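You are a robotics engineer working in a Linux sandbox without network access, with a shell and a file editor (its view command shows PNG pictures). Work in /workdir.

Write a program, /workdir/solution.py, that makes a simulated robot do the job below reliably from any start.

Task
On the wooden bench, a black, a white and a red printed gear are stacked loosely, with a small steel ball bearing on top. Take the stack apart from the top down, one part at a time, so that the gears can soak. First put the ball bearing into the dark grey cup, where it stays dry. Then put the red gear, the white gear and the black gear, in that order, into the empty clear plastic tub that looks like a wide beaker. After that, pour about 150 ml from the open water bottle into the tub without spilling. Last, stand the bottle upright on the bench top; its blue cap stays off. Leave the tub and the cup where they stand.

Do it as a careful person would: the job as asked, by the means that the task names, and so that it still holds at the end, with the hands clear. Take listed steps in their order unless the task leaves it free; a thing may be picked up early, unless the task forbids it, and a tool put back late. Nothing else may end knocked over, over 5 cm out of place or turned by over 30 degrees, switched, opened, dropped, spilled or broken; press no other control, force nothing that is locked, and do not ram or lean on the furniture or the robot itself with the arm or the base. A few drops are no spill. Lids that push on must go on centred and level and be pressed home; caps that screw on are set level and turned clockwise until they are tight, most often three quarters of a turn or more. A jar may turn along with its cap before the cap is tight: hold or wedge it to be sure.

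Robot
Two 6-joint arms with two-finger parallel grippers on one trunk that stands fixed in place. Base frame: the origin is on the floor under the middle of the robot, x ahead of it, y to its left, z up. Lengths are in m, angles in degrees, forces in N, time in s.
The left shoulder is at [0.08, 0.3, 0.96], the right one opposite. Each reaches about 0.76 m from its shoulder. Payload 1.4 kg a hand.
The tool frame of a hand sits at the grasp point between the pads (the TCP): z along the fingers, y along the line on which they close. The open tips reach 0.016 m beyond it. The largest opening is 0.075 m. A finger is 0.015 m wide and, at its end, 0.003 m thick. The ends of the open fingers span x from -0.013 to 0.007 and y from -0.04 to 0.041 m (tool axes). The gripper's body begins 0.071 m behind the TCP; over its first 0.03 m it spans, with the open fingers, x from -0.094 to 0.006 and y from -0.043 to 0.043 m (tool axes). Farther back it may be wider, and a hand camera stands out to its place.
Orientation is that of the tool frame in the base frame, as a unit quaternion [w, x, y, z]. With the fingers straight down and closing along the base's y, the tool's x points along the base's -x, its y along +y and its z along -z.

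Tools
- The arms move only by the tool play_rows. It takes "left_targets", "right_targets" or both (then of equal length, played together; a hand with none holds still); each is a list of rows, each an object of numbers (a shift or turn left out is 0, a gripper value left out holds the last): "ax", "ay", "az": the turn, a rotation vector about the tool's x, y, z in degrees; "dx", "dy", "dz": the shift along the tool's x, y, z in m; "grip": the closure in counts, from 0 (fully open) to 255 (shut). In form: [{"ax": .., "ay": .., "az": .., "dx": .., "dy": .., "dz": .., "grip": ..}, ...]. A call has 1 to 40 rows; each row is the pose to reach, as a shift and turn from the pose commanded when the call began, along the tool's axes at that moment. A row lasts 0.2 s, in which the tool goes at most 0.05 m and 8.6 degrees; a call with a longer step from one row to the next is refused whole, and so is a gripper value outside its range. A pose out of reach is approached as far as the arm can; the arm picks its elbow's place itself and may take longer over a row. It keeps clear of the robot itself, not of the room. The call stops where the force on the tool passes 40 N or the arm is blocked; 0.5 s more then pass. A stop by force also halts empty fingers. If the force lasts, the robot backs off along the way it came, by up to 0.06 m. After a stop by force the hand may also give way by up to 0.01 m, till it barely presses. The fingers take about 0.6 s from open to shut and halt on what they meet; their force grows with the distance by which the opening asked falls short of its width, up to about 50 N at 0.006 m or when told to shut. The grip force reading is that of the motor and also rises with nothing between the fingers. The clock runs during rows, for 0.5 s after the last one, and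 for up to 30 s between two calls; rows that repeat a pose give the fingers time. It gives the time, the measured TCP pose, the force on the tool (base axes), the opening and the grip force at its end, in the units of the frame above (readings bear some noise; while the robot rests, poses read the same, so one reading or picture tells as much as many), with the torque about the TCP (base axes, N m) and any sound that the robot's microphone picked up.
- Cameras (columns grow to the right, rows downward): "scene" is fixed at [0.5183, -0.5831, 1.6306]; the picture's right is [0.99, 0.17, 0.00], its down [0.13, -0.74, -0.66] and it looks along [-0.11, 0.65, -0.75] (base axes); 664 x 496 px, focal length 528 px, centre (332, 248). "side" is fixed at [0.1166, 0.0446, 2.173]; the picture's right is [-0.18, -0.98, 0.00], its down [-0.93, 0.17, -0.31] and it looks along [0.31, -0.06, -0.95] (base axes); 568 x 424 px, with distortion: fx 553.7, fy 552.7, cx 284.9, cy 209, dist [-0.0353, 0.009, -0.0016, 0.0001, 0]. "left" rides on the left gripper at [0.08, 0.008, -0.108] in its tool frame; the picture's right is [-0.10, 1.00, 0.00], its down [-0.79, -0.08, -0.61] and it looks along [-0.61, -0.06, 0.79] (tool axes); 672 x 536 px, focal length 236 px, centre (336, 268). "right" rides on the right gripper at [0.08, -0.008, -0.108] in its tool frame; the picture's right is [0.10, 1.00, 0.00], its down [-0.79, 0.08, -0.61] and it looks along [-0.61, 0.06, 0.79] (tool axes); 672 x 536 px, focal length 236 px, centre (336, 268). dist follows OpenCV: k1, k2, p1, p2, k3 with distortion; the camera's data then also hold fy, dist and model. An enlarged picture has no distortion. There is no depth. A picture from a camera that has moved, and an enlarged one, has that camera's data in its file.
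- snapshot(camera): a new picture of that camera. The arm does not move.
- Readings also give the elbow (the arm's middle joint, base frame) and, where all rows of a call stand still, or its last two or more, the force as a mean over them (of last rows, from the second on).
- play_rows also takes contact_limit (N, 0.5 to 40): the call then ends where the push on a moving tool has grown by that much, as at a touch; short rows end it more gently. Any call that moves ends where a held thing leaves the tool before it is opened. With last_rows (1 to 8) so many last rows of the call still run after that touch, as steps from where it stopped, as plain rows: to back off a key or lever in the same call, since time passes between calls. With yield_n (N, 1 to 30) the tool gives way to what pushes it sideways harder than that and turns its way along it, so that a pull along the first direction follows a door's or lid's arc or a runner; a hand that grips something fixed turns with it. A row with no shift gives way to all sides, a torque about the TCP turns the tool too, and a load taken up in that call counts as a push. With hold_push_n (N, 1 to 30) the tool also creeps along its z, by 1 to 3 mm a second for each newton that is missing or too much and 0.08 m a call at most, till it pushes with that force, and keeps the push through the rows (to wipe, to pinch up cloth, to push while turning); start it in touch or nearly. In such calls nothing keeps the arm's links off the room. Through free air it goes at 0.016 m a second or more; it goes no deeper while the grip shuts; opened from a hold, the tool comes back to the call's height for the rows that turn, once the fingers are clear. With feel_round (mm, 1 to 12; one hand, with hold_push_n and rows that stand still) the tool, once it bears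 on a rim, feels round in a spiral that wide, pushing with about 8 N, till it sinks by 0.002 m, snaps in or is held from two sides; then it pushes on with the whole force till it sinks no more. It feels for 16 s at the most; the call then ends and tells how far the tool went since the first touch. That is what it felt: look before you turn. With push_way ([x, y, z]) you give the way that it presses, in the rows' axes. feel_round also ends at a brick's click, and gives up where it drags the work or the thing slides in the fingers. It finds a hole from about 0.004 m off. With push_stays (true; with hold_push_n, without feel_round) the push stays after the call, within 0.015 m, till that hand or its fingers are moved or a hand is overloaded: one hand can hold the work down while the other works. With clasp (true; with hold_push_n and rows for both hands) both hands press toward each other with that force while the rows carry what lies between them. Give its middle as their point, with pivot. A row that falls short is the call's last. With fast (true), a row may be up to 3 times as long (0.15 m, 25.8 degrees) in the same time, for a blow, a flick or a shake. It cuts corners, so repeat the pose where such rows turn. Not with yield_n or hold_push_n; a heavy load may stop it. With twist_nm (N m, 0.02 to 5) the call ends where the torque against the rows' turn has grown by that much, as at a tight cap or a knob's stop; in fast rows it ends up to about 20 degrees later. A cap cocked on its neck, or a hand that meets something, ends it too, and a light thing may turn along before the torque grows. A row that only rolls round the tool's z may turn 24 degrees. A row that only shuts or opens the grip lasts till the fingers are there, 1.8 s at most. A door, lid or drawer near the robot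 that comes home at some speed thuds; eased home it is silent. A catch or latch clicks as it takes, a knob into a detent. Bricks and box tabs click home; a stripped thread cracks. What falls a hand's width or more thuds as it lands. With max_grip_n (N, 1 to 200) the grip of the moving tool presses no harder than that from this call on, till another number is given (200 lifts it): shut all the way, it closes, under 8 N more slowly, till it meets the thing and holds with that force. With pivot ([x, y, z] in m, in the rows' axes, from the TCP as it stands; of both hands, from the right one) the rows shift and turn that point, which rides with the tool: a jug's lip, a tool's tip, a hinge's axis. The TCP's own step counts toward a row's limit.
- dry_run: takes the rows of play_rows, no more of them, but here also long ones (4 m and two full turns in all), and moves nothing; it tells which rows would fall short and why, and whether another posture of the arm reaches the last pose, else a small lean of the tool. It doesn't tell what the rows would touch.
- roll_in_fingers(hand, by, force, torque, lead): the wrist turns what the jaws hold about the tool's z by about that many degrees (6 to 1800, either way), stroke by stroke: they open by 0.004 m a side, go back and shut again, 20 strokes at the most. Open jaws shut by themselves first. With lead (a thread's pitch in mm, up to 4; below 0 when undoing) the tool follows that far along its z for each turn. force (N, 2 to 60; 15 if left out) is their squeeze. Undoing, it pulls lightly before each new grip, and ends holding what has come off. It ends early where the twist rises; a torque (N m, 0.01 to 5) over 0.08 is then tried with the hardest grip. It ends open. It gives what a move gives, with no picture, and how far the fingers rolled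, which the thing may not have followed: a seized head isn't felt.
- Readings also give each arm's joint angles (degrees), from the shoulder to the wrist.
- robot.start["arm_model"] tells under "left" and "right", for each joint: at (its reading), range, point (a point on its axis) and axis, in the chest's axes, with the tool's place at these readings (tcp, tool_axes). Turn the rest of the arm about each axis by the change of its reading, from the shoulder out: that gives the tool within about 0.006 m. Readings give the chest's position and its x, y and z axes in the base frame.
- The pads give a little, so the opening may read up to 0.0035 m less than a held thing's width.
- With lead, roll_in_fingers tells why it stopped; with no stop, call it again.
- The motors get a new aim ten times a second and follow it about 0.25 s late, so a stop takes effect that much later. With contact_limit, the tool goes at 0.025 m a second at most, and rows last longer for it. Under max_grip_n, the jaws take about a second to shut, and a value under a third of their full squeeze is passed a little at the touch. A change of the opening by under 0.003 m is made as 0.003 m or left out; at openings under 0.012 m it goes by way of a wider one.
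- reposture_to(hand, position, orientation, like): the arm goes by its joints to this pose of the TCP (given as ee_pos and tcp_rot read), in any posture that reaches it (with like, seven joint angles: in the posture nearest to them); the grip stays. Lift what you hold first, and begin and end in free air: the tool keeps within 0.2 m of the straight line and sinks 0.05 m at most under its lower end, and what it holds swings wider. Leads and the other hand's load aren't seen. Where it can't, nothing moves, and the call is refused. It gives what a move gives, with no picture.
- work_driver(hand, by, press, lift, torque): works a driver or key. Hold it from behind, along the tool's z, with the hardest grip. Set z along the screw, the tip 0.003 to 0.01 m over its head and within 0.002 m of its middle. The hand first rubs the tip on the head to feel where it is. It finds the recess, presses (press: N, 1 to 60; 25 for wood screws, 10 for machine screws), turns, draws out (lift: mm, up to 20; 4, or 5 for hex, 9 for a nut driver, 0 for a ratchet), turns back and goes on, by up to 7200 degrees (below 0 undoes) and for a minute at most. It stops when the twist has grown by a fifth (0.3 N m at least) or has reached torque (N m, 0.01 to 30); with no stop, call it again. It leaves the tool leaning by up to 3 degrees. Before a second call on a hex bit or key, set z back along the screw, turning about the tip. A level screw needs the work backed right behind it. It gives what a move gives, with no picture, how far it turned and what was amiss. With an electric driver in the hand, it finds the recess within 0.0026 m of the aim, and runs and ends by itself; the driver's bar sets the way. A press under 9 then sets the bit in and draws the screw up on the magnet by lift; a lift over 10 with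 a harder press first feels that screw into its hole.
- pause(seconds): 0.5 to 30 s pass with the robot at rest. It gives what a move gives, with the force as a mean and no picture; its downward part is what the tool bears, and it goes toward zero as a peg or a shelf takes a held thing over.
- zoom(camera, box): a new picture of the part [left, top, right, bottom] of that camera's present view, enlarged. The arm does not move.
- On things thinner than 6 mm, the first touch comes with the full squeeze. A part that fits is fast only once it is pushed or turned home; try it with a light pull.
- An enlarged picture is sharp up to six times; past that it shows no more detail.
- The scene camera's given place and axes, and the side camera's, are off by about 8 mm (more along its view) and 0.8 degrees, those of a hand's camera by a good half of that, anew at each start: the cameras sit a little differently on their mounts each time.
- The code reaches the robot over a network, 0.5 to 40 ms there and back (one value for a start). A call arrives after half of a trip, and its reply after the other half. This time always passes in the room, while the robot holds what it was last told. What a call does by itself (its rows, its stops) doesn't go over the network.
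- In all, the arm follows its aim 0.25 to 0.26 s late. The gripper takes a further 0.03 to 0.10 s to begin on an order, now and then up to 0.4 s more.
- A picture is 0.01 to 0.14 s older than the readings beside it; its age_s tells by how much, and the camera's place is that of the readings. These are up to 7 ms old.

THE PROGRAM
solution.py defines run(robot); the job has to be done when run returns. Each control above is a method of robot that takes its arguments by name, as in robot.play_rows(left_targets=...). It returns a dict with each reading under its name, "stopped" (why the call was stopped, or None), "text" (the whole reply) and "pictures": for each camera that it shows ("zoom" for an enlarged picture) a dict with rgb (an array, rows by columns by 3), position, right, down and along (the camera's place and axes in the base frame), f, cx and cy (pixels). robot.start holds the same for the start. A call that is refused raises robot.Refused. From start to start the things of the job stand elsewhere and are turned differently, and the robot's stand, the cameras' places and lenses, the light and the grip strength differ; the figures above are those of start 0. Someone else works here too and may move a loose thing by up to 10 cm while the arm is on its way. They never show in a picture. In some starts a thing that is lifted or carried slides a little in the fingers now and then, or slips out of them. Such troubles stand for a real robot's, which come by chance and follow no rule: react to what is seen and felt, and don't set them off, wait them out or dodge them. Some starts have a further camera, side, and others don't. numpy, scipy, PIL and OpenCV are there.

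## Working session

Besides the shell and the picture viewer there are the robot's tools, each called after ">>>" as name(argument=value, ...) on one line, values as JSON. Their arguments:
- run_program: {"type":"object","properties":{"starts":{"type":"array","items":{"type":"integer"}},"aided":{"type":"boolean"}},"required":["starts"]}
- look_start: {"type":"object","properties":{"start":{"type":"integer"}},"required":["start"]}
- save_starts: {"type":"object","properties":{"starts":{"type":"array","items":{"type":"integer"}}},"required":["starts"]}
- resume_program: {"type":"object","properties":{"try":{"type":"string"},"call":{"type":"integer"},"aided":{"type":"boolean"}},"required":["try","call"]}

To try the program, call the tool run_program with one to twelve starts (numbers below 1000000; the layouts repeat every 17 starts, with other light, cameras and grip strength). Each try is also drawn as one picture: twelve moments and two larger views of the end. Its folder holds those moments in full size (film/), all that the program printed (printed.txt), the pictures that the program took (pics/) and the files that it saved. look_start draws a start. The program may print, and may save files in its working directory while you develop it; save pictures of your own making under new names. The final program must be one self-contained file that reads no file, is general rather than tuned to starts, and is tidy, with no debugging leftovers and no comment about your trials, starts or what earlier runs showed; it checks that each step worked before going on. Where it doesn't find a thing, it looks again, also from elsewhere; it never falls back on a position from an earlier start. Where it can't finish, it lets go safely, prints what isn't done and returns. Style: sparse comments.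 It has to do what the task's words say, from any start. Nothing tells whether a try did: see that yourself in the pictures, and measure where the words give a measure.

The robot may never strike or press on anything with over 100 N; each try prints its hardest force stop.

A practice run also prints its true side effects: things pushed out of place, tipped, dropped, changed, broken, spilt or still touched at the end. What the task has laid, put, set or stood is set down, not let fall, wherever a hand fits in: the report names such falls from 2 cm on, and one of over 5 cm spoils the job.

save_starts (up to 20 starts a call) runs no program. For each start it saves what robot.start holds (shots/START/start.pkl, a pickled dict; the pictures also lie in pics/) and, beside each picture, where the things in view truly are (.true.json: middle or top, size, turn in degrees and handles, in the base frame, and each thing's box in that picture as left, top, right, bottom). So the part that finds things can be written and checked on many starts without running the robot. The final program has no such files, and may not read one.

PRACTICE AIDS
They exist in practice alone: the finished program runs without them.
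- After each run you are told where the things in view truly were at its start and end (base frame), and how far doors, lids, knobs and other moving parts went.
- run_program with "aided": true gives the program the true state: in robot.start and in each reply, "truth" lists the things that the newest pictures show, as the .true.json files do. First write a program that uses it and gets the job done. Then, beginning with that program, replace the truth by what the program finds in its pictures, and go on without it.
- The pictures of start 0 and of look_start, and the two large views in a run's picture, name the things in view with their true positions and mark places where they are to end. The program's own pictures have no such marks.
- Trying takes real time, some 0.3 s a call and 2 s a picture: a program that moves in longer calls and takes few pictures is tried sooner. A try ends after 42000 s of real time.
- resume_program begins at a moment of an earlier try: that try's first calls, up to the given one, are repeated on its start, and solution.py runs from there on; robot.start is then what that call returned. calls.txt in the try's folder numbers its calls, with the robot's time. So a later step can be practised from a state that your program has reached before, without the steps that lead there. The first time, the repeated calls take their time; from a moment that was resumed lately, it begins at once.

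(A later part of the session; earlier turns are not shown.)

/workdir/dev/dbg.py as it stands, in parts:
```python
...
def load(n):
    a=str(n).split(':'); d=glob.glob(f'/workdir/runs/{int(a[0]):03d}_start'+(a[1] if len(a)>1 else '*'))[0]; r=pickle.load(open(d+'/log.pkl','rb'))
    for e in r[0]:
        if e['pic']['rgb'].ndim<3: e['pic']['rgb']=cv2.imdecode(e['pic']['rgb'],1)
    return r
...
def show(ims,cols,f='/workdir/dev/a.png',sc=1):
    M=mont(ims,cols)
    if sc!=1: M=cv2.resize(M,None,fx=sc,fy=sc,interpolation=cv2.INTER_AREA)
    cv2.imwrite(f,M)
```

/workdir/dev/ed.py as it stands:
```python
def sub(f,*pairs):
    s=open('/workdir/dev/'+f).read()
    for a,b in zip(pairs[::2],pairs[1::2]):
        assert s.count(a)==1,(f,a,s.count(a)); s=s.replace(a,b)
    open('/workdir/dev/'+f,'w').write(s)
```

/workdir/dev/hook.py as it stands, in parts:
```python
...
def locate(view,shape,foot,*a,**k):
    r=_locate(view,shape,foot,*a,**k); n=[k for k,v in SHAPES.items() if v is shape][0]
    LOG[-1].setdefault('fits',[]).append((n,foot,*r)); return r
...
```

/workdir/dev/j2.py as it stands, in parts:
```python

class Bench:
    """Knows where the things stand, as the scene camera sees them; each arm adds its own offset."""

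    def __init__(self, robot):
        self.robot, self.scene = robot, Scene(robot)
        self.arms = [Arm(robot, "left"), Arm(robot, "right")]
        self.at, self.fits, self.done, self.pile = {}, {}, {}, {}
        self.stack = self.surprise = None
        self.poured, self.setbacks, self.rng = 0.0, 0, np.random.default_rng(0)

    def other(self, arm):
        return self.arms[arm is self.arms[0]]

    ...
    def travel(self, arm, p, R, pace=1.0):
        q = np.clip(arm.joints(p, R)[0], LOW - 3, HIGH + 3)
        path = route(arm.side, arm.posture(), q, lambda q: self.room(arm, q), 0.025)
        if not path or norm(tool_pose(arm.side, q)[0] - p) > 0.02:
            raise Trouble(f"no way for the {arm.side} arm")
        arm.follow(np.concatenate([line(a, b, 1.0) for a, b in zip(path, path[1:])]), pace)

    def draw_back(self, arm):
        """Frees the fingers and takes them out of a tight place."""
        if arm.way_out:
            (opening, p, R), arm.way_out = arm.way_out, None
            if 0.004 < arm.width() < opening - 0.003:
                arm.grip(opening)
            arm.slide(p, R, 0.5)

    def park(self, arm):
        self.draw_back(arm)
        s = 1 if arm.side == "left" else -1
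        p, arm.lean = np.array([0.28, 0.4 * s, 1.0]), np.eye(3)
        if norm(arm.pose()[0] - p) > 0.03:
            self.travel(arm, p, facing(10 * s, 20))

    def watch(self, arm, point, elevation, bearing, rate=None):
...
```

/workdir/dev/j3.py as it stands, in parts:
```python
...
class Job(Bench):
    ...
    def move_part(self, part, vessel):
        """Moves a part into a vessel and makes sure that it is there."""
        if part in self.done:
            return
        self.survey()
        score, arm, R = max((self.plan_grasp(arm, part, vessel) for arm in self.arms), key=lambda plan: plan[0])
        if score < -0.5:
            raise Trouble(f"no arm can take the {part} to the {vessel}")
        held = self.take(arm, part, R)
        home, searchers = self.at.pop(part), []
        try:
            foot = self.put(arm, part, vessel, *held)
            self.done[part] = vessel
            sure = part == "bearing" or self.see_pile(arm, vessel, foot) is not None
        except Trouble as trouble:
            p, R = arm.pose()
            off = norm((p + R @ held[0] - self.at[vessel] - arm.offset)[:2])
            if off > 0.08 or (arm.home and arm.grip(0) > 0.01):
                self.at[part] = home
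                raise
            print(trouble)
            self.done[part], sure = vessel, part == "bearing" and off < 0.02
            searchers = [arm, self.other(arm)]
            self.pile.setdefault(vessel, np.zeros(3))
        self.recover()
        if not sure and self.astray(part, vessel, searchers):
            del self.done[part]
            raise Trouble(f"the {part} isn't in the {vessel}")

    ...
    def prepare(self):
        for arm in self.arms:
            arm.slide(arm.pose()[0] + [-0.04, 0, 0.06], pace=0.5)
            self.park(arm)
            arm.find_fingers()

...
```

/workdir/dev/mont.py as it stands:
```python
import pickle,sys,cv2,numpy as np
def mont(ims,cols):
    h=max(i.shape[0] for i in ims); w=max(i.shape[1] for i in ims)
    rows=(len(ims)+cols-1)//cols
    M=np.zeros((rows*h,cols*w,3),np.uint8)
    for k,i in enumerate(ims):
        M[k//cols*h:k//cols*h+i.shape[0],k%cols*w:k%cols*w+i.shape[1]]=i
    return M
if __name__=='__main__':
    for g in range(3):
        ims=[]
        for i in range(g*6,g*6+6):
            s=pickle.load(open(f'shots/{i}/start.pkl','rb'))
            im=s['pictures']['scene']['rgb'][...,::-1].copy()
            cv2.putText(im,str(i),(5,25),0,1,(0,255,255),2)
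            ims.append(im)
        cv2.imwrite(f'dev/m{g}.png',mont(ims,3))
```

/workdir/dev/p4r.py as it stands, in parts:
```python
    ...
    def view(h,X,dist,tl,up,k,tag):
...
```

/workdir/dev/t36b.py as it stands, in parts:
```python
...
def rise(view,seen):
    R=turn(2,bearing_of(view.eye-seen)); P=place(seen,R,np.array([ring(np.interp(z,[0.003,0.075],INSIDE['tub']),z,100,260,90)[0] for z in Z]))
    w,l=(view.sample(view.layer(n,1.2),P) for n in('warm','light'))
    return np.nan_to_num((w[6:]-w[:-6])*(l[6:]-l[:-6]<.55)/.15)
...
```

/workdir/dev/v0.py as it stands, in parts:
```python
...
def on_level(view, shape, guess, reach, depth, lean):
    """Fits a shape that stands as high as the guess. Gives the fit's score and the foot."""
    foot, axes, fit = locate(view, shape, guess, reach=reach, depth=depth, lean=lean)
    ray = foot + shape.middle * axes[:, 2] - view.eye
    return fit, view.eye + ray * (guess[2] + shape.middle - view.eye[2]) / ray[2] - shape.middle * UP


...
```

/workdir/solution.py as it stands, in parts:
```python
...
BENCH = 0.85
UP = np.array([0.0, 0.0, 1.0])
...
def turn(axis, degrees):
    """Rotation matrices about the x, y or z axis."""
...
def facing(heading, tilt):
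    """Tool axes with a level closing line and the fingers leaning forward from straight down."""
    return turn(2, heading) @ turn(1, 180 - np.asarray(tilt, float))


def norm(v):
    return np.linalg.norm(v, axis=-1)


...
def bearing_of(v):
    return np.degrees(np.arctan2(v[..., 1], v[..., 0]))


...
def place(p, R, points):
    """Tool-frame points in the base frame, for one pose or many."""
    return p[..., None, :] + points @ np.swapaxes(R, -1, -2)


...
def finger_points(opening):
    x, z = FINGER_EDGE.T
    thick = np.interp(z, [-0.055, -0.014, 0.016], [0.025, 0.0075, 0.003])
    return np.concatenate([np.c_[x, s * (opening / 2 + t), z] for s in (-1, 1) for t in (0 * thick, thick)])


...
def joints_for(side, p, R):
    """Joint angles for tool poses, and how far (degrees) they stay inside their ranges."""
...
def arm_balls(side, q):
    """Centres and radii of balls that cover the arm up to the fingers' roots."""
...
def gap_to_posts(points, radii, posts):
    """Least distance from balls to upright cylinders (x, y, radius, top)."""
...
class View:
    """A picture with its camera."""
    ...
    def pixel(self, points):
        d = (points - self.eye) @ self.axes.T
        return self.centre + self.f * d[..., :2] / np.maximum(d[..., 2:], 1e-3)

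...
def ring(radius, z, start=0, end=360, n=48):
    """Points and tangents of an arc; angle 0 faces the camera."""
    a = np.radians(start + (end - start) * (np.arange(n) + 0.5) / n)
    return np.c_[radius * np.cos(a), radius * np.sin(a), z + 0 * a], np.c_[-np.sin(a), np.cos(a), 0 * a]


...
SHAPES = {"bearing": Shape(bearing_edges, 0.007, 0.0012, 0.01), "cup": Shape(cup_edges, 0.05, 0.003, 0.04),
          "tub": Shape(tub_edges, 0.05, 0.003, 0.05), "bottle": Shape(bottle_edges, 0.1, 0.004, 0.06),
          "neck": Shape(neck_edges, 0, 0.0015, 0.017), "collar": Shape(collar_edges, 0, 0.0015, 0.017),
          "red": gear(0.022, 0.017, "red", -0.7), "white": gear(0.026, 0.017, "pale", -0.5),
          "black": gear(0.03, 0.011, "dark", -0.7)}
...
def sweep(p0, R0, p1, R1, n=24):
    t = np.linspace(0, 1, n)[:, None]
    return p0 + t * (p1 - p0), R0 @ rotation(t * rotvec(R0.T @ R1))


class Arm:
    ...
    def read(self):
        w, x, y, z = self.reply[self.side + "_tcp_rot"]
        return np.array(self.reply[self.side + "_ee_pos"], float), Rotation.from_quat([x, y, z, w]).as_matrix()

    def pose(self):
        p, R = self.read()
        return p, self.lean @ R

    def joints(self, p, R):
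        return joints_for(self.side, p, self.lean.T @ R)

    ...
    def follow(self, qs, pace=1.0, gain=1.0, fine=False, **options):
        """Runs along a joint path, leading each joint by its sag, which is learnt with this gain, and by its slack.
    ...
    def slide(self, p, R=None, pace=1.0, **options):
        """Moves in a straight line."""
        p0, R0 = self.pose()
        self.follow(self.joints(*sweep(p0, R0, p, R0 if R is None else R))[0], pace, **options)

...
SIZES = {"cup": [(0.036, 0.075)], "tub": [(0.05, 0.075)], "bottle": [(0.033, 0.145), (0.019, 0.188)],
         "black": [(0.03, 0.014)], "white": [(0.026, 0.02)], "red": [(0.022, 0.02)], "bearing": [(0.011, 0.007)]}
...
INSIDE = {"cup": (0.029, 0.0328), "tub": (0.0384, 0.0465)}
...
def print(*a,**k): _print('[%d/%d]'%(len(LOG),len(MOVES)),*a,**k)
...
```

View /workdir/dev/b.png

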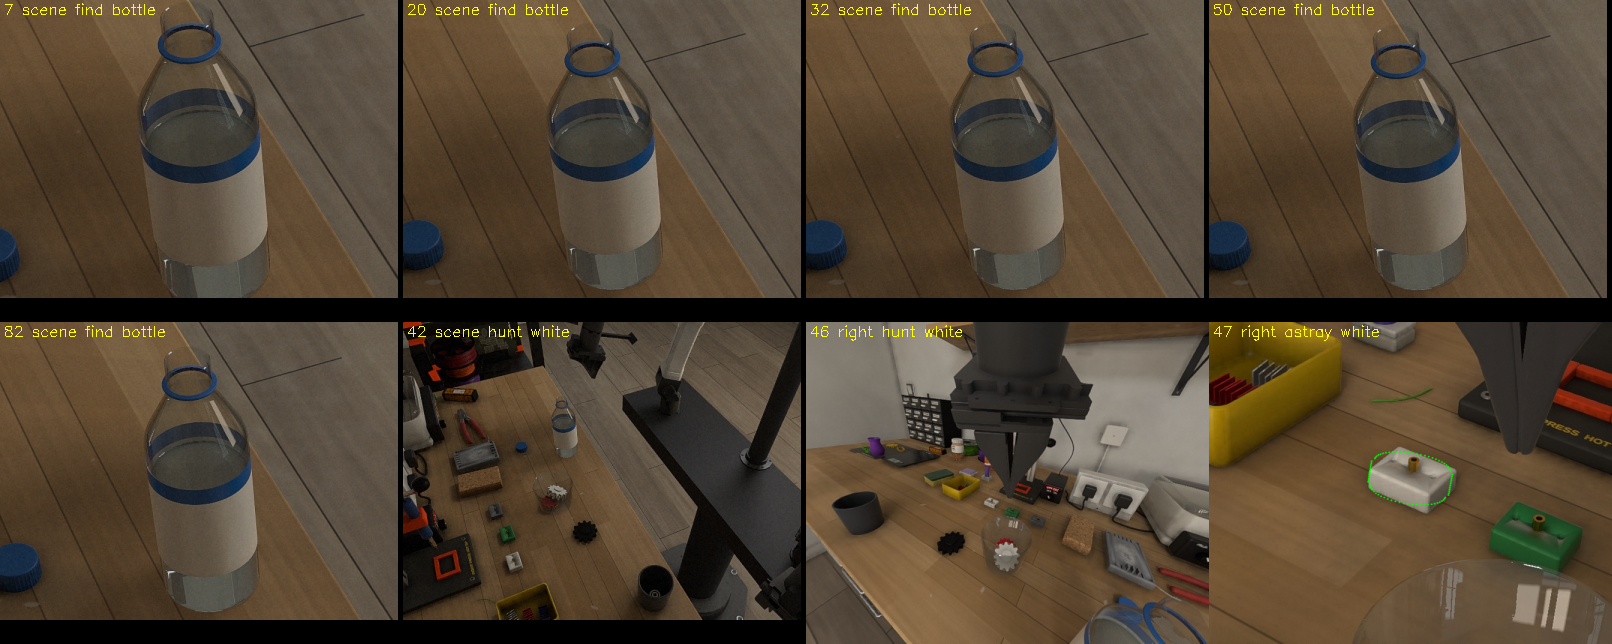

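View /workdir/runs/028_start213/film.png

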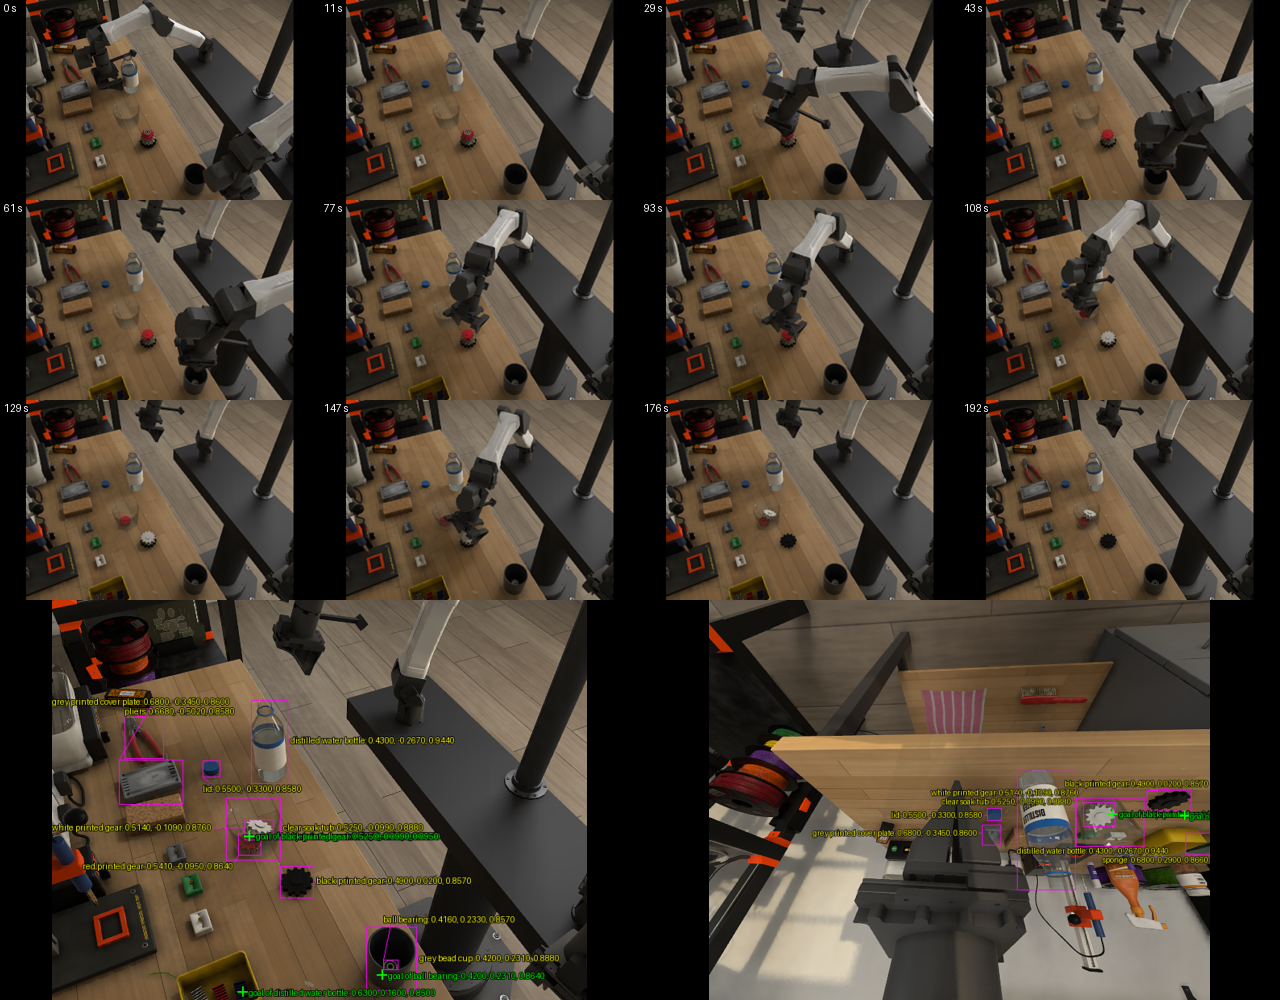

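```bash
cd /workdir/dev; cat lay.py; ls ../shots; cat > t48.py <<'E'
import sys,pickle,json,glob
exec(open('/workdir/solution.py').read().split('# ---- dev hook')[0])
np.set_printoptions(precision=0,suppress=True,linewidth=200)
N={'bottle':'distilled water bottle','cup':'grey bead cup','tub':'clear soak tub','black':'black printed gear'}
for d in sorted(glob.glob('/workdir/shots/*'),key=lambda d:int(d.split('/')[-1])):
    s=pickle.load(open(d+'/start.pkl','rb')); T={}
    for f in glob.glob(d+'/pics/*.true.json'):
        j=json.load(open(f)); j=j if isinstance(j,list) else j.get('things',j)
        for t in j: T[t['name']]=t
    out=[]
    for side in('left','right'):
        p=np.array(s[side+'_ee_pos']); w,x,y,z=s[side+'_tcp_rot']; R=Rotation.from_quat([x,y,z,w]).as_matrix(); q=joints_for(side,p,R)[0]
        g={}
        for n,nn in N.items():
            c=T[nn]['centre']; posts=[(c[0],c[1],r,BENCH+h) for r,h in SIZES[n]]
            g[n]=min(gap_to_posts(*arm_balls(side,q),posts),gap_to_posts(place(p,R,finger_points(.075)),0,posts))
        n=min(g,key=g.get); out.append('%s %s %s %.0f at %s'%(side,p*1000,n,g[n]*1000,np.array(T[N[n]]['centre'][:2])*1000))
    print(d.split('/')[-1],*out,sep=' | ')
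E
python3 t48.py
```

```text
import json,glob,numpy as np
def things(i):
    T={}
    for f in glob.glob(f'/workdir/shots/{i}/pics/*.true.json'):
        for t in json.load(open(f))['things']: T[t['name']]=t
    return T
N=dict(stack='black printed gear',cup='grey bead cup',tub='clear soak tub',bottle='distilled water bottle',cap='lid')
def layout(i):
    T=things(i); return {k:np.array(T[n]['centre'][:2]) for k,n in N.items() if n in T}
if __name__=='__main__':
    for i in range(17):
        L=layout(i); print(i,' '.join(f"{k}({v[0]:.3f},{v[1]:.3f})" for k,v in L.items()),'tub-bottle %.3f'%np.linalg.norm(L['tub']-L['bottle']),'tub-stack %.3f'%np.linalg.norm(L['tub']-L['stack']),'b-s %.3f'%np.linalg.norm(L['bottle']-L['stack']))
0
1
10
11
12
13
14
15
16
17
18
19
2
3
4
5
6
7
8
9
0 | left [398. 303. 885.] cup 71 at [502. 136.] | right [ 306. -303.  884.] tub 39 at [ 488. -242.]
1 | left [399. 300. 885.] cup 17 at [506. 191.] | right [ 394. -302.  885.] bottle 20 at [ 504. -189.]
2 | left [397. 301. 886.] cup 11 at [513. 230.] | right [ 397. -297.  884.] tub 20 at [ 478. -169.]
3 | left [397. 298. 885.] cup 77 at [580. 168.] | right [ 398. -302.  884.] bottle 39 at [ 534. -180.]
4 | left [397. 300. 885.] cup 57 at [555. 173.] | right [ 398. -298.  884.] bottle 23 at [ 575. -241.]
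5 | left [394. 303. 891.] cup 140 at [460.  67.] | right [ 398. -302.  884.] tub 33 at [ 413. -160.]
6 | left [306. 302. 884.] cup 40 at [475. 270.] | right [ 397. -301.  884.] tub 124 at [520. -68.]
7 | left [397. 300. 885.] cup 49 at [531. 166.] | right [ 398. -303.  885.] tub 21 at [ 484. -174.]
8 | left [396. 303. 886.] cup 135 at [595. 106.] | right [ 307. -302.  884.] bottle 13 at [ 498. -311.]
9 | left [306. 302. 885.] cup 9 at [420. 231.] | right [ 497. -301.  875.] bottle -4 at [ 452. -261.]
10 | left [306. 300. 885.] cup 28 at [461. 251.] | right [ 306. -301.  885.] bottle 6 at [ 490. -294.]
11 | left [391. 298. 887.] cup 56 at [443. 147.] | right [ 306. -300.  885.] tub 13 at [ 437. -210.]
12 | left [398. 299. 886.] cup 39 at [507. 167.] | right [ 306. -302.  885.] bottle 68 at [ 553. -288.]
13 | left [399. 300. 886.] cup 133 at [631. 141.] | right [ 398. -301.  885.] tub 101 at [499. -90.]
14 | left [397. 301. 886.] cup 59 at [506. 149.] | right [ 398. -300.  885.] bottle 26 at [ 591. -259.]
15 | left [398. 299. 886.] cup 99 at [582. 138.] | right [ 308. -300.  885.] bottle 22 at [ 508. -308.]
16 | left [397. 299. 886.] cup 117 at [572. 107.] | right [ 398. -301.  885.] tub 51 at [ 518. -144.]
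17 | left [398. 301. 885.] cup 69 at [502. 136.] | right [ 306. -300.  884.] tub 39 at [ 488. -242.]
18 | left [398. 300. 885.] cup 17 at [506. 191.] | right [ 394. -300.  884.] bottle 18 at [ 504. -189.]
19 | left [397. 301. 885.] cup 11 at [513. 230.] | right [ 397. -302.  884.] tub 24 at [ 478. -169.]
```

```bash
cd /workdir/dev; cat ed.py; cat > e.py <<'E'
from ed import sub
sub('j3.py','''            arm.slide(arm.pose()[0] + [-0.04, 0, 0.06], pace=0.5)
            self.park(arm)
''','''            self.rise(arm)
            self.park(arm)
''','''            searchers = [arm, self.other(arm)]
''','''            searchers = [arm, self.other(arm)] if off > 0.025 else []
''')
sub('j2.py','''    def park(self, arm):
        self.draw_back(arm)
        s = 1 if arm.side == "left" else -1
        p, arm.lean = np.array([0.28, 0.4 * s, 1.0]), np.eye(3)
        if norm(arm.pose()[0] - p) > 0.03:
            self.travel(arm, p, facing(10 * s, 20))
''','''    def rise(self, arm):
        """Takes a hand straight up, leaning no more than it must, and back over things that aren't known yet."""
        p, R = arm.pose()
        stops = np.linspace(p, [*p[:2], BENCH + 0.22], 30)
        q, margin = arm.joints(stops[:, None], R @ turn(1, -np.arange(60)))
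        arm.follow(q[np.arange(30), np.argmax(np.minimum(margin, 2), 1)], 0.5)
        p, R = PARKED[arm.side]
        arm.slide(np.r_[p[:2], BENCH + 0.22], R)

    def park(self, arm):
        self.draw_back(arm)
        (p, R), arm.lean = PARKED[arm.side], np.eye(3)
        if norm(arm.pose()[0] - p) > 0.03:
            self.travel(arm, p, R)
''','''

class Bench:''','''

PARKED = {"left": (np.array([0.28, 0.4, 1.0]), facing(10, 20)), "right": (np.array([0.28, -0.4, 1.0]), facing(-10, 20))}


class Bench:''')
sub('v0.py','''    """Fits a shape that stands as high as the guess. Gives the fit's score and the foot."""
    foot, axes, fit = locate(view, shape, guess, reach=reach, depth=depth, lean=lean)
    ray = foot + shape.middle * axes[:, 2] - view.eye
    return fit, view.eye + ray * (guess[2] + shape.middle - view.eye[2]) / ray[2] - shape.middle * UP
''','''    """Fits a shape that stands as high as the guess. Gives the fit's score, cut if the size is wrong, and the foot."""
    foot, axes, fit = locate(view, shape, guess, reach=reach, depth=depth, lean=lean)
    ray = foot + shape.middle * axes[:, 2] - view.eye
    found = view.eye + ray * (guess[2] + shape.middle - view.eye[2]) / ray[2] - shape.middle * UP
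    return fit * np.interp(norm(found - foot), [0.055, 0.08], [1, 0.5]), found
''')
E
PYTHONPATH=. python3 e.py; ./mk.sh hook.py; cat > t49.py <<'E'
import sys,glob
exec(open('/workdir/solution.py').read().split('# ---- dev hook')[0]); exec(open('/workdir/dev/dbg.py').read())
import collections
D=collections.defaultdict(list)
for r in sys.argv[1:]:
  for d in sorted(glob.glob('/workdir/runs/%03d_start*'%int(r))):
    L=pickle.load(open(d+'/log.pkl','rb'))[0]
    for e in L:
        if not e['tag'].startswith(('find','survey')): continue
        for n,g,f,A,s in e.get('fits',[]):
            if s<.27: continue
            eye=np.array(e['pic']['position']); sh=SHAPES[n]; ray=f+sh.middle*A[:,2]-eye
            fo=eye+ray*(g[2]+sh.middle-eye[2])/ray[2]-sh.middle*UP
            D[e['cam'],n].append(norm(fo-f))
for k,v in D.items(): print(k,len(v),(np.percentile(v,[50,90,99,100])*1000).round())
E
python3 t49.py 27 28
python3 - <<'E'
exec(open('/workdir/solution.py').read().split('# ---- dev hook')[0])
np.set_printoptions(precision=0,suppress=True,linewidth=200)
for x in (.306,.4,.5):
    p=np.array([x,-.3,.88]);R=facing(0,0)
    stops = np.linspace(p, [*p[:2], BENCH + 0.22], 30)
    q, margin = joints_for('right',stops[:, None], R @ turn(1, -np.arange(60)))
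    i=np.argmax(np.minimum(margin, 2), 1); print(i, q[np.arange(30),i][-1])
    pp,RR=PARKED['right']; print(joints_for('right',*sweep(stops[-1],R@turn(1,-i[-1]),np.r_[pp[:2],1.07],RR))[1])
E
```

```text
def sub(f,*pairs):
    s=open('/workdir/dev/'+f).read()
    for a,b in zip(pairs[::2],pairs[1::2]):
        assert s.count(a)==1,(f,a,s.count(a)); s=s.replace(a,b)
    open('/workdir/dev/'+f,'w').write(s)
('scene', 'cup') 102 [14. 23. 30. 31.]
('right', 'tub') 13 [3. 4. 5. 5.]
('scene', 'bottle') 115 [15. 33. 48. 48.]
('scene', 'bearing') 17 [ 4. 12. 21. 23.]
('scene', 'red') 42 [12. 27. 39. 42.]
('scene', 'white') 24 [ 7. 41. 45. 45.]
('scene', 'black') 25 [ 3. 13. 24. 25.]
('scene', 'tub') 69 [17. 36. 49. 49.]
('left', 'red') 3 [ 24. 118. 140. 142.]
('left', 'white') 3 [140. 165. 170. 171.]
[ 0  0  0  0  0  0  0  0  0  0  0  0  0  0  0  0  0  0  0  0  0  2  3  5  7  8 10 12 13 15] [ 0. -6. 89. 82. -0.  0.]
[3. 3. 3. 3. 3. 3. 4. 4. 4. 4. 4. 5. 5. 5. 5. 5. 5. 6. 6. 6. 6. 6. 6. 7.]
[ 0  0  0  0  0  0  0  0  0  0  0  0  0  0  0  0  0  1  2  4  5  6  7  9 10 11 13 14 15 16] [ 0. 14. 67. 83. -0.  0.]
[2. 3. 3. 4. 4. 5. 5. 5. 5. 6. 6. 6. 6. 6. 7. 7. 7. 7. 7. 7. 7. 7. 7. 7.]
[ 0  0  0  0  1  1  2  3  4  5  6  6  7  8  9 10 11 12 13 14 15 16 17 18 19 20 21 22 23 24] [ 0. 33. 41. 82. -0.  0.]
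[ 3.  5.  6.  7.  8.  9.  9. 10. 10. 10. 11. 11. 11. 10. 10. 10. 10. 10.  9.  9.  8.  8.  7.  7.]
```

>>> run_program(starts=[230,231,229,217])

```text
start 230: the program ran to its end; ended at 389 s after 268 calls; force stops 0; side effects: none; picture: runs/029_start230/film.png
truly, at the start (base frame, m): ball bearing middle [0.49, 0.02, 0.907], turned -90.0 degrees; grey bead cup middle [0.42, 0.231, 0.888], turned -157.0 degrees; red printed gear middle [0.49, 0.02, 0.894], turned -90.0 degrees; clear soak tub middle [0.526, -0.099, 0.888], turned 5.0 degrees; white printed gear middle [0.49, 0.02, 0.874], turned -90.0 degrees; black printed gear middle [0.49, 0.02, 0.857], turned -90.0 degrees; distilled water bottle middle [0.452, -0.261, 0.944], turned -19.0 degrees; finishing bench top top [0.63, 0.16, 0.85], turned -90.0 degrees; lid middle [0.55, -0.33, 0.858], turned -90.0 degrees; grey printed cover plate middle [0.68, -0.345, 0.86], turned 0.0 degrees; sanding block middle [0.69, -0.24, 0.865], turned -5.0 degrees; grey printed block middle [0.675, -0.13, 0.857], turned -90.0 degrees; pliers middle [0.668, -0.502, 0.858], turned -82.0 degrees; green printed block middle [0.665, -0.05, 0.857], turned -90.0 degrees; dryer dial middle [0.744, -0.5, 0.887], turned to -35.0 degrees (shut -35.0, open 35.0); filament dryer plug middle [0.847, -0.34, 0.925], turned -90.0 degrees
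truly, at the end (base frame, m): ball bearing middle [0.42, 0.233, 0.857], turned -71.0 degrees; grey bead cup middle [0.42, 0.233, 0.888], turned -157.0 degrees; red printed gear middle [0.551, -0.107, 0.875], turned -111.0 degrees; clear soak tub middle [0.528, -0.097, 0.888], turned -3.0 degrees; white printed gear middle [0.52, -0.087, 0.864], turned -86.0 degrees; black printed gear middle [0.518, -0.093, 0.894], turned 180.0 degrees; distilled water bottle middle [0.461, -0.258, 0.944], turned -19.0 degrees; finishing bench top top [0.63, 0.16, 0.85], turned -90.0 degrees; lid middle [0.55, -0.33, 0.858], turned -90.0 degrees; pliers middle [0.668, -0.502, 0.858], turned -82.0 degrees; kitchen scale tare button middle [0.664, 0.525, 0.869], slid to -0.0 (shut 0.0, open 0.002); grey printed cover plate middle [0.68, -0.345, 0.86], turned 0.0 degrees; sponge middle [0.68, 0.29, 0.866]
truly, parts that move: dryer dial turns from -35 (shut) to 35 (open) degrees: -35 at the start, -35 to -35 on the way, -35 at the end; kitchen scale tare button slides from 0 (shut) to 2 (open) mm: -0 at the start, -0 to -0 on the way, -0 at the end; brass insert of the white block slides from 0 (shut) to 6 (open) mm: 0 at the start, 0 to 0 on the way, 0 at the end; tools drawer slides from 0 (shut) to 380 (open) mm: 0 at the start, 0 to 0 on the way, 0 at the end; insert press switch turns from -35 (shut) to 35 (open) degrees: -35 at the start, -35 to -35 on the way, -35 at the end; brass insert of the grey block slides from 0 (shut) to 6 (open) mm: 0 at the start, 0 to 0 on the way, 0 at the end; brass insert of the green block slides from 0 (shut) to 6 (open) mm: 0 at the start, 0 to 0 on the way, 0 at the end
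[94/162] gauge: dry fit 0.45 top 92.0 est 151 read 138
[95/173] Done, with about 138 ml poured.
[95/173] cpu 18 clock 390

start 231: the program ran to its end; ended at 449 s after 297 calls; force stops 0; side effects: none; picture: runs/029_start231/film.png
truly, at the start (base frame, m): ball bearing middle [0.54, 0.02, 0.907], turned -90.0 degrees; grey bead cup middle [0.461, 0.251, 0.888], turned 148.0 degrees; red printed gear middle [0.54, 0.02, 0.894], turned -90.0 degrees; clear soak tub middle [0.557, -0.101, 0.888], turned 45.0 degrees; white printed gear middle [0.54, 0.02, 0.874], turned -90.0 degrees; black printed gear middle [0.54, 0.02, 0.857], turned -90.0 degrees; distilled water bottle middle [0.49, -0.294, 0.944], turned -76.0 degrees; finishing bench top top [0.68, 0.16, 0.85], turned -90.0 degrees; lid middle [0.6, -0.33, 0.858], turned -90.0 degrees; tools drawer middle [0.623, 0.41, 0.652], slid to 0.0 (shut 0.0, open 0.38); support scrap middle [0.695, 0.173, 0.86], turned -97.0 degrees; sponge middle [0.73, 0.29, 0.866]; grey printed cover plate middle [0.73, -0.345, 0.86], turned 0.0 degrees; sanding block middle [0.74, -0.24, 0.865], turned -5.0 degrees; yellow scrap tray middle [0.725, 0.165, 0.87], turned 0.0 degrees; support scrap middle [0.725, 0.165, 0.86], turned -88.0 degrees
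truly, at the end (base frame, m): ball bearing middle [0.462, 0.253, 0.857], turned -70.0 degrees; grey bead cup middle [0.462, 0.253, 0.888], turned 149.0 degrees; red printed gear middle [0.568, -0.095, 0.864], turned -106.0 degrees; clear soak tub middle [0.555, -0.106, 0.888], turned 46.0 degrees; white printed gear middle [0.542, -0.112, 0.876], turned -73.0 degrees; black printed gear middle [0.543, -0.111, 0.896], turned -71.0 degrees; distilled water bottle middle [0.509, -0.292, 0.944], turned -75.0 degrees; finishing bench top top [0.68, 0.16, 0.85], turned -90.0 degrees; lid middle [0.6, -0.33, 0.858], turned -90.0 degrees
truly, parts that move: tools drawer slides from 0 (shut) to 380 (open) mm: 0 at the start, 0 to 0 on the way, 0 at the end; brass insert of the white block slides from 0 (shut) to 6 (open) mm: 0 at the start, 0 to 0 on the way, 0 at the end; brass insert of the green block slides from 0 (shut) to 6 (open) mm: 0 at the start, 0 to 0 on the way, 0 at the end; brass insert of the grey block slides from 0 (shut) to 6 (open) mm: 0 at the start, 0 to 0 on the way, 0 at the end; kitchen scale tare button slides from 0 (shut) to 2 (open) mm: -0 at the start, -0 to -0 on the way, -0 at the end; insert press switch turns from -35 (shut) to 35 (open) degrees: -35 at the start, -35 to -35 on the way, -35 at the end; dryer dial turns from -35 (shut) to 35 (open) degrees: -35 at the start, -35 to -35 on the way, -35 at the end
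[98/188] gauge: dry fit 0.43 top 93.2 est 159 read 144
[99/198] Done, with about 144 ml poured.
[99/198] cpu 19 clock 449

start 229: the program ran to its end; ended at 407 s after 256 calls; force stops 0; side effects: none; picture: runs/029_start229/film.png
truly, at the start (base frame, m): ball bearing middle [0.54, -0.03, 0.907], turned -90.0 degrees; grey bead cup middle [0.595, 0.106, 0.888], turned 78.0 degrees; red printed gear middle [0.54, -0.03, 0.894], turned -90.0 degrees; clear soak tub middle [0.509, -0.17, 0.888], turned 165.0 degrees; white printed gear middle [0.54, -0.03, 0.874], turned -90.0 degrees; black printed gear middle [0.54, -0.03, 0.857], turned -90.0 degrees; distilled water bottle middle [0.498, -0.311, 0.944], turned -46.0 degrees; finishing bench top top [0.68, 0.11, 0.85], turned -90.0 degrees; lid middle [0.6, -0.38, 0.858], turned -90.0 degrees; tools drawer middle [0.623, 0.36, 0.652], slid to 0.0 (shut 0.0, open 0.38); sponge middle [0.73, 0.24, 0.866]; support scrap middle [0.695, 0.123, 0.86], turned -97.0 degrees; kitchen scale tare button middle [0.714, 0.475, 0.869], slid to -0.0 (shut 0.0, open 0.002); yellow scrap tray middle [0.725, 0.115, 0.87], turned 0.0 degrees; support scrap middle [0.725, 0.115, 0.86], turned -88.0 degrees; support scrap middle [0.755, 0.107, 0.86], turned -79.0 degrees
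truly, at the end (base frame, m): ball bearing middle [0.594, 0.105, 0.857], turned -75.0 degrees; grey bead cup middle [0.592, 0.106, 0.888], turned 79.0 degrees; red printed gear middle [0.5, -0.187, 0.867], turned -112.0 degrees; clear soak tub middle [0.512, -0.175, 0.888], turned 164.0 degrees; white printed gear middle [0.522, -0.164, 0.876], turned -116.0 degrees; black printed gear middle [0.517, -0.165, 0.897], turned -110.0 degrees; distilled water bottle middle [0.505, -0.313, 0.944], turned -47.0 degrees; finishing bench top top [0.68, 0.11, 0.85], turned -90.0 degrees; lid middle [0.6, -0.38, 0.858], turned -90.0 degrees
truly, parts that move: tools drawer slides from 0 (shut) to 380 (open) mm: 0 at the start, 0 to 0 on the way, 0 at the end; kitchen scale tare button slides from 0 (shut) to 2 (open) mm: -0 at the start, -0 to -0 on the way, -0 at the end; brass insert of the white block slides from 0 (shut) to 6 (open) mm: 0 at the start, 0 to 0 on the way, 0 at the end; brass insert of the green block slides from 0 (shut) to 6 (open) mm: 0 at the start, 0 to 0 on the way, 0 at the end; brass insert of the grey block slides from 0 (shut) to 6 (open) mm: 0 at the start, 0 to 0 on the way, 0 at the end; insert press switch turns from -35 (shut) to 35 (open) degrees: -35 at the start, -35 to -35 on the way, -35 at the end
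[90/155] gauge: dry fit 0.45 top 89.6 est 157 read 157
[91/165] Done, with about 157 ml poured.
[91/165] cpu 17 clock 407

start 217: the program ran to its end; ended at 385 s after 255 calls; force stops 0; side effects: none; picture: runs/029_start217/film.png
truly, at the start (base frame, m): ball bearing middle [0.59, 0.02, 0.907], turned -90.0 degrees; grey bead cup middle [0.631, 0.141, 0.888], turned -103.0 degrees; red printed gear middle [0.59, 0.02, 0.894], turned -90.0 degrees; clear soak tub middle [0.499, -0.09, 0.888], turned 7.0 degrees; white printed gear middle [0.59, 0.02, 0.874], turned -90.0 degrees; black printed gear middle [0.59, 0.02, 0.857], turned -90.0 degrees; distilled water bottle middle [0.664, -0.187, 0.944], turned 133.0 degrees; finishing bench top top [0.73, 0.16, 0.85], turned -90.0 degrees; lid middle [0.65, -0.33, 0.858], turned -90.0 degrees; support scrap middle [0.745, 0.173, 0.86], turned -97.0 degrees; tools drawer middle [0.673, 0.41, 0.652], slid to 0.0 (shut 0.0, open 0.38); sponge middle [0.78, 0.29, 0.866]; grey printed cover plate middle [0.78, -0.345, 0.86], turned 0.0 degrees; sanding block middle [0.79, -0.24, 0.865], turned -5.0 degrees; yellow scrap tray middle [0.775, 0.165, 0.87], turned 0.0 degrees; support scrap middle [0.775, 0.165, 0.86], turned -88.0 degrees
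truly, at the end (base frame, m): ball bearing middle [0.637, 0.141, 0.857], turned -77.0 degrees; grey bead cup middle [0.629, 0.143, 0.888], turned -102.0 degrees; red printed gear middle [0.509, -0.089, 0.864], turned -105.0 degrees; clear soak tub middle [0.499, -0.083, 0.888], turned 6.0 degrees; white printed gear middle [0.507, -0.092, 0.884], turned -97.0 degrees; black printed gear middle [0.505, -0.092, 0.901], turned -102.0 degrees; distilled water bottle middle [0.671, -0.189, 0.944], turned 133.0 degrees; finishing bench top top [0.73, 0.16, 0.85], turned -90.0 degrees; lid middle [0.65, -0.33, 0.858], turned -90.0 degrees
truly, parts that move: tools drawer slides from 0 (shut) to 380 (open) mm: 0 at the start, 0 to 0 on the way, 0 at the end; brass insert of the white block slides from 0 (shut) to 6 (open) mm: 0 at the start, 0 to 0 on the way, 0 at the end; brass insert of the green block slides from 0 (shut) to 6 (open) mm: 0 at the start, 0 to 0 on the way, 0 at the end; brass insert of the grey block slides from 0 (shut) to 6 (open) mm: 0 at the start, 0 to 0 on the way, 0 at the end; insert press switch turns from -35 (shut) to 35 (open) degrees: -35 at the start, -35 to -35 on the way, -35 at the end
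[93/151] gauge: dry fit 0.40 top 93.8 est 152 read 146
[94/161] Done, with about 146 ml poured.
[94/161] cpu 18 clock 385
```

```bash
cd /workdir/dev; cat t21.py t32.py
for s in 230 231 229 217; do python3 t21.py 29:$s; cp a.png b$s.png; done; python3 -c "
import cv2,numpy as np
ims=[cv2.imread('b%d.png'%s) for s in (230,231,229,217)]
print([i.shape for i in ims])"
```

```text
import sys
exec(open('/workdir/solution.py').read().split('# ---- dev hook')[0].split('_let_go=')[0]); exec(open('/workdir/dev/dbg.py').read())
exec(open('t8.py').read().split("if __name__")[0].split('\n',1)[1])
ims=[];raw=[]
for run in sys.argv[1:]:
    L=load(run)[0]; idx=[i for i,e in enumerate(L) if e['tag']=='find bottle' and e['cam']=='scene']
    for i in (idx[0],idx[-1]):
        n,g,f,A,s=L[i]['fits'][0]; ims.append(unwrap(View(L[i]['pic']),f,A,lambda z:.0315+0*z,120,240,.02,.13)); raw.append(L[i]['pic']['rgb'][:,190:190+ims[-1].shape[1],::-1])
cv2.imwrite('a.png',np.vstack([np.hstack(ims),np.hstack(raw)]))
# t32.py cols scale run:start/i,j,k ...  -> fill pictures
import sys
exec(open('/workdir/solution.py').read().split('# ---- dev hook')[0].split('_let_go=')[0]); exec(open('/workdir/dev/dbg.py').read())
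ims=[]
for a in sys.argv[3:]:
    run,idx=a.split('/'); L,M,S=load(run); F={f[0]:f for f in S.get('fill',[])}
    for i in map(int,idx.split(',')):
        e=L[i]; im=np.clip(255*(e['pic']['rgb'][...,::-1]/255.)**.8,0,255).astype(np.uint8)
        if e['cam']!='scene' and e['pic']['down'][2]>0: im=im[::-1,::-1].copy()
        im=im[:,90:-90].copy()
        cv2.putText(im,f"{run} {i} "+(' %.1f s%.0f l%.1f %.0f'%tuple(np.array(F[i][1:5])*[1,100,1000,100]) if i in F else ''),(3,24),0,0.8,(0,255,255),2); ims.append(im)
show(ims,int(sys.argv[1]),sc=float(sys.argv[2]))
[(936, 400, 3), (936, 400, 3), (936, 400, 3), (936, 400, 3)]
```

```bash
cd /workdir/dev; python3 t21.py 29:230 29:231 29:229 29:217
```

```text
(no output)
```

View /workdir/dev/a.png

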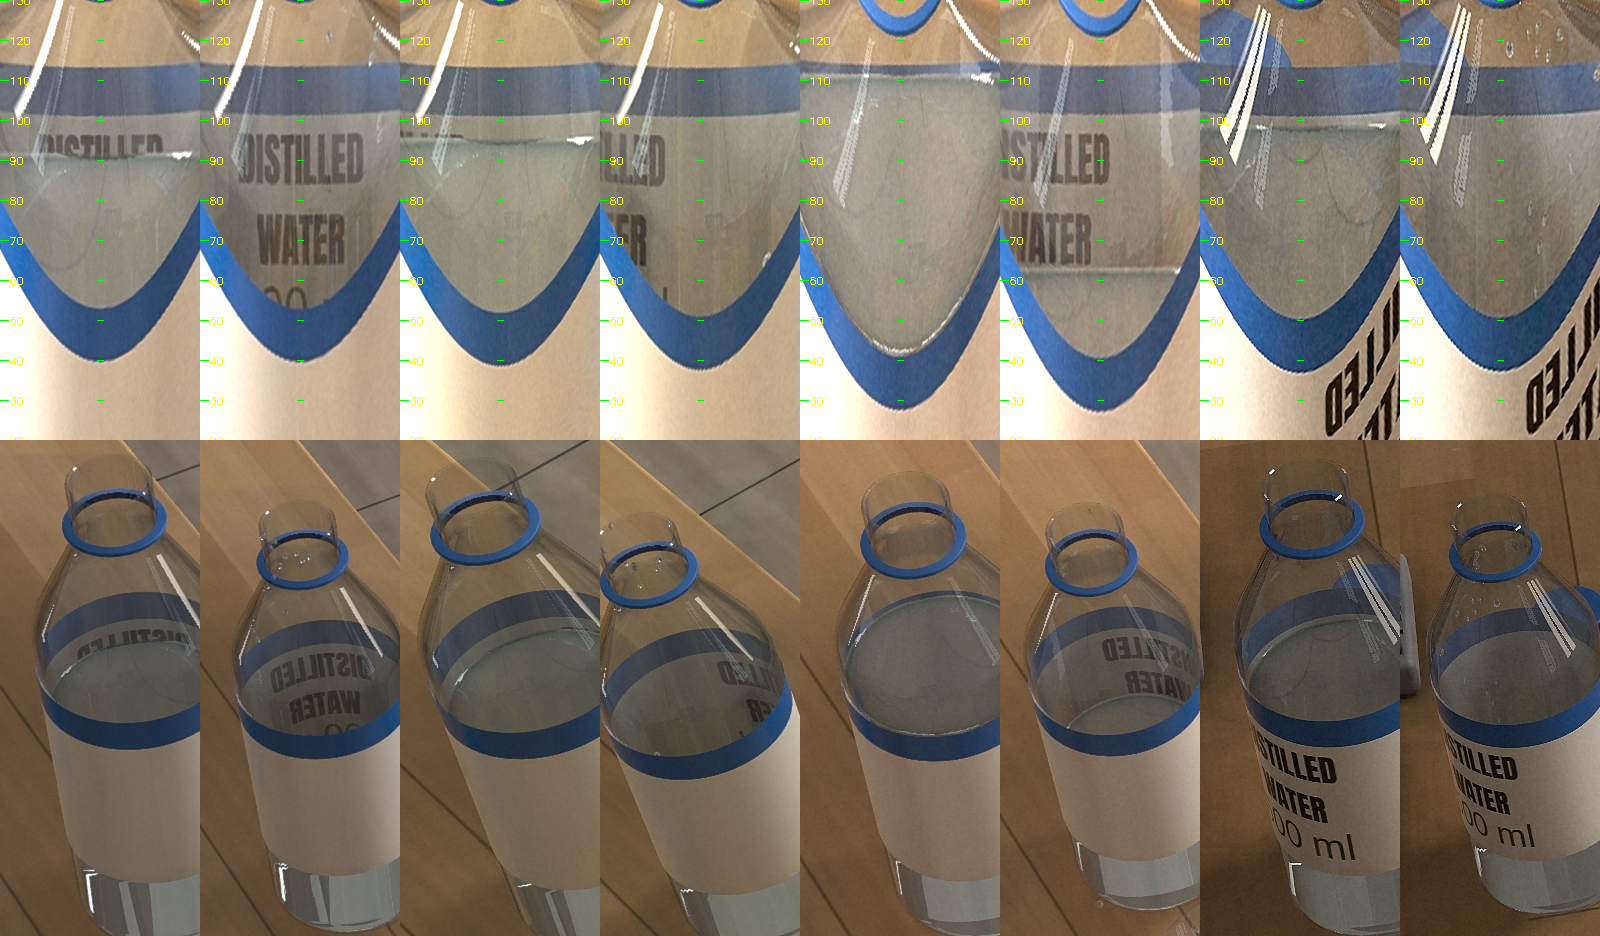

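```bash
cd /workdir/dev; cat > t50.py <<'E'
# t50.py run -> per start: dry picture, two in flow, gauge picture with the read level drawn
import sys
exec(open('/workdir/solution.py').read().split('# ---- dev hook')[0]); exec(open('/workdir/dev/dbg.py').read())
ims=[]
for d in sorted(glob.glob('/workdir/runs/%03d_start*'%int(sys.argv[1]))):
    s=d.split('start')[1]
    if sys.argv[2:] and s not in sys.argv[2:]: continue
    L,M,S=load(sys.argv[1]+':'+s); F=S.get('fill')
    if not F: continue
    print(s,' '.join('%.1f:%.0f'%(f[1],f[2]) for f in F))
    flow=[k for k,f in enumerate(F) if f[2]>0]
    for k in (0,flow[2],flow[-5],len(F)-1):
        e=L[F[k][0]]; im=np.clip(255*(e['pic']['rgb'][...,::-1]/255.)**.8,0,255).astype(np.uint8).copy()
        if k==len(F)-1:
            v=View(e['pic']); seen=S['pour']['seen']; R=turn(2,bearing_of(v.eye-seen))
            for z,c in((.0386,(0,0,255)),(.0432,(0,255,0)),(.0486,(255,0,0))):
                for u,w in v.pixel(place(seen,R,ring(np.interp(z,[.003,.075],INSIDE['tub']),z,0,360,18)[0])): cv2.circle(im,(int(u),int(w)),2,c,-1)
        if e['pic']['down'][2]>0: im=im[::-1,::-1].copy()
        im=im[:,90:-90].copy(); cv2.putText(im,'%s %.1f %.0f'%(s,F[k][1],F[k][2]),(3,24),0,.8,(0,255,255),2); ims.append(im)
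show(ims,8 if len(ims)>8 else 4,sc=.45 if len(ims)>8 else .85)
E
python3 t50.py 29 230 231; cp a.png b.png; python3 t50.py 29 229 217
```

```text
230 74.0:0 74.0:0 75.2:0 76.4:0 77.6:0 78.8:0 80.0:0 81.2:0 82.4:0 83.6:0 84.8:0 85.4:0 86.0:10 86.6:20 87.2:31 87.8:41 88.4:51 89.0:61 89.6:71 90.2:99 90.8:117 91.4:130 92.0:140 82.0:151 82.0:151 82.0:151
231 74.0:0 74.0:0 75.2:0 76.4:0 77.6:0 78.8:0 80.0:0 81.2:0 82.4:0 83.6:0 84.8:0 85.4:0 86.0:10 86.6:20 87.2:31 87.8:41 88.4:56 89.0:69 89.6:83 90.2:94 90.8:103 91.4:113 92.0:126 92.6:138 93.2:144 83.2:159 83.2:159 83.2:159
217 74.0:0 74.0:0 75.2:0 76.4:0 77.6:0 78.8:0 80.0:0 81.2:0 82.4:0 83.6:0 84.8:0 86.0:0 87.2:0 87.8:0 88.4:10 89.0:20 89.6:31 90.2:46 90.8:64 91.4:77 92.0:95 92.6:105 93.2:118 93.8:133 83.8:152 83.8:152 83.8:152
229 74.0:0 74.0:0 75.2:0 76.4:0 77.6:0 78.8:0 80.0:0 81.2:0 82.4:0 83.0:0 83.6:10 84.2:20 84.8:31 85.4:41 86.0:53 86.6:67 87.2:87 87.8:103 88.4:118 89.0:133 89.6:143 79.6:157 79.6:157 79.6:157
```

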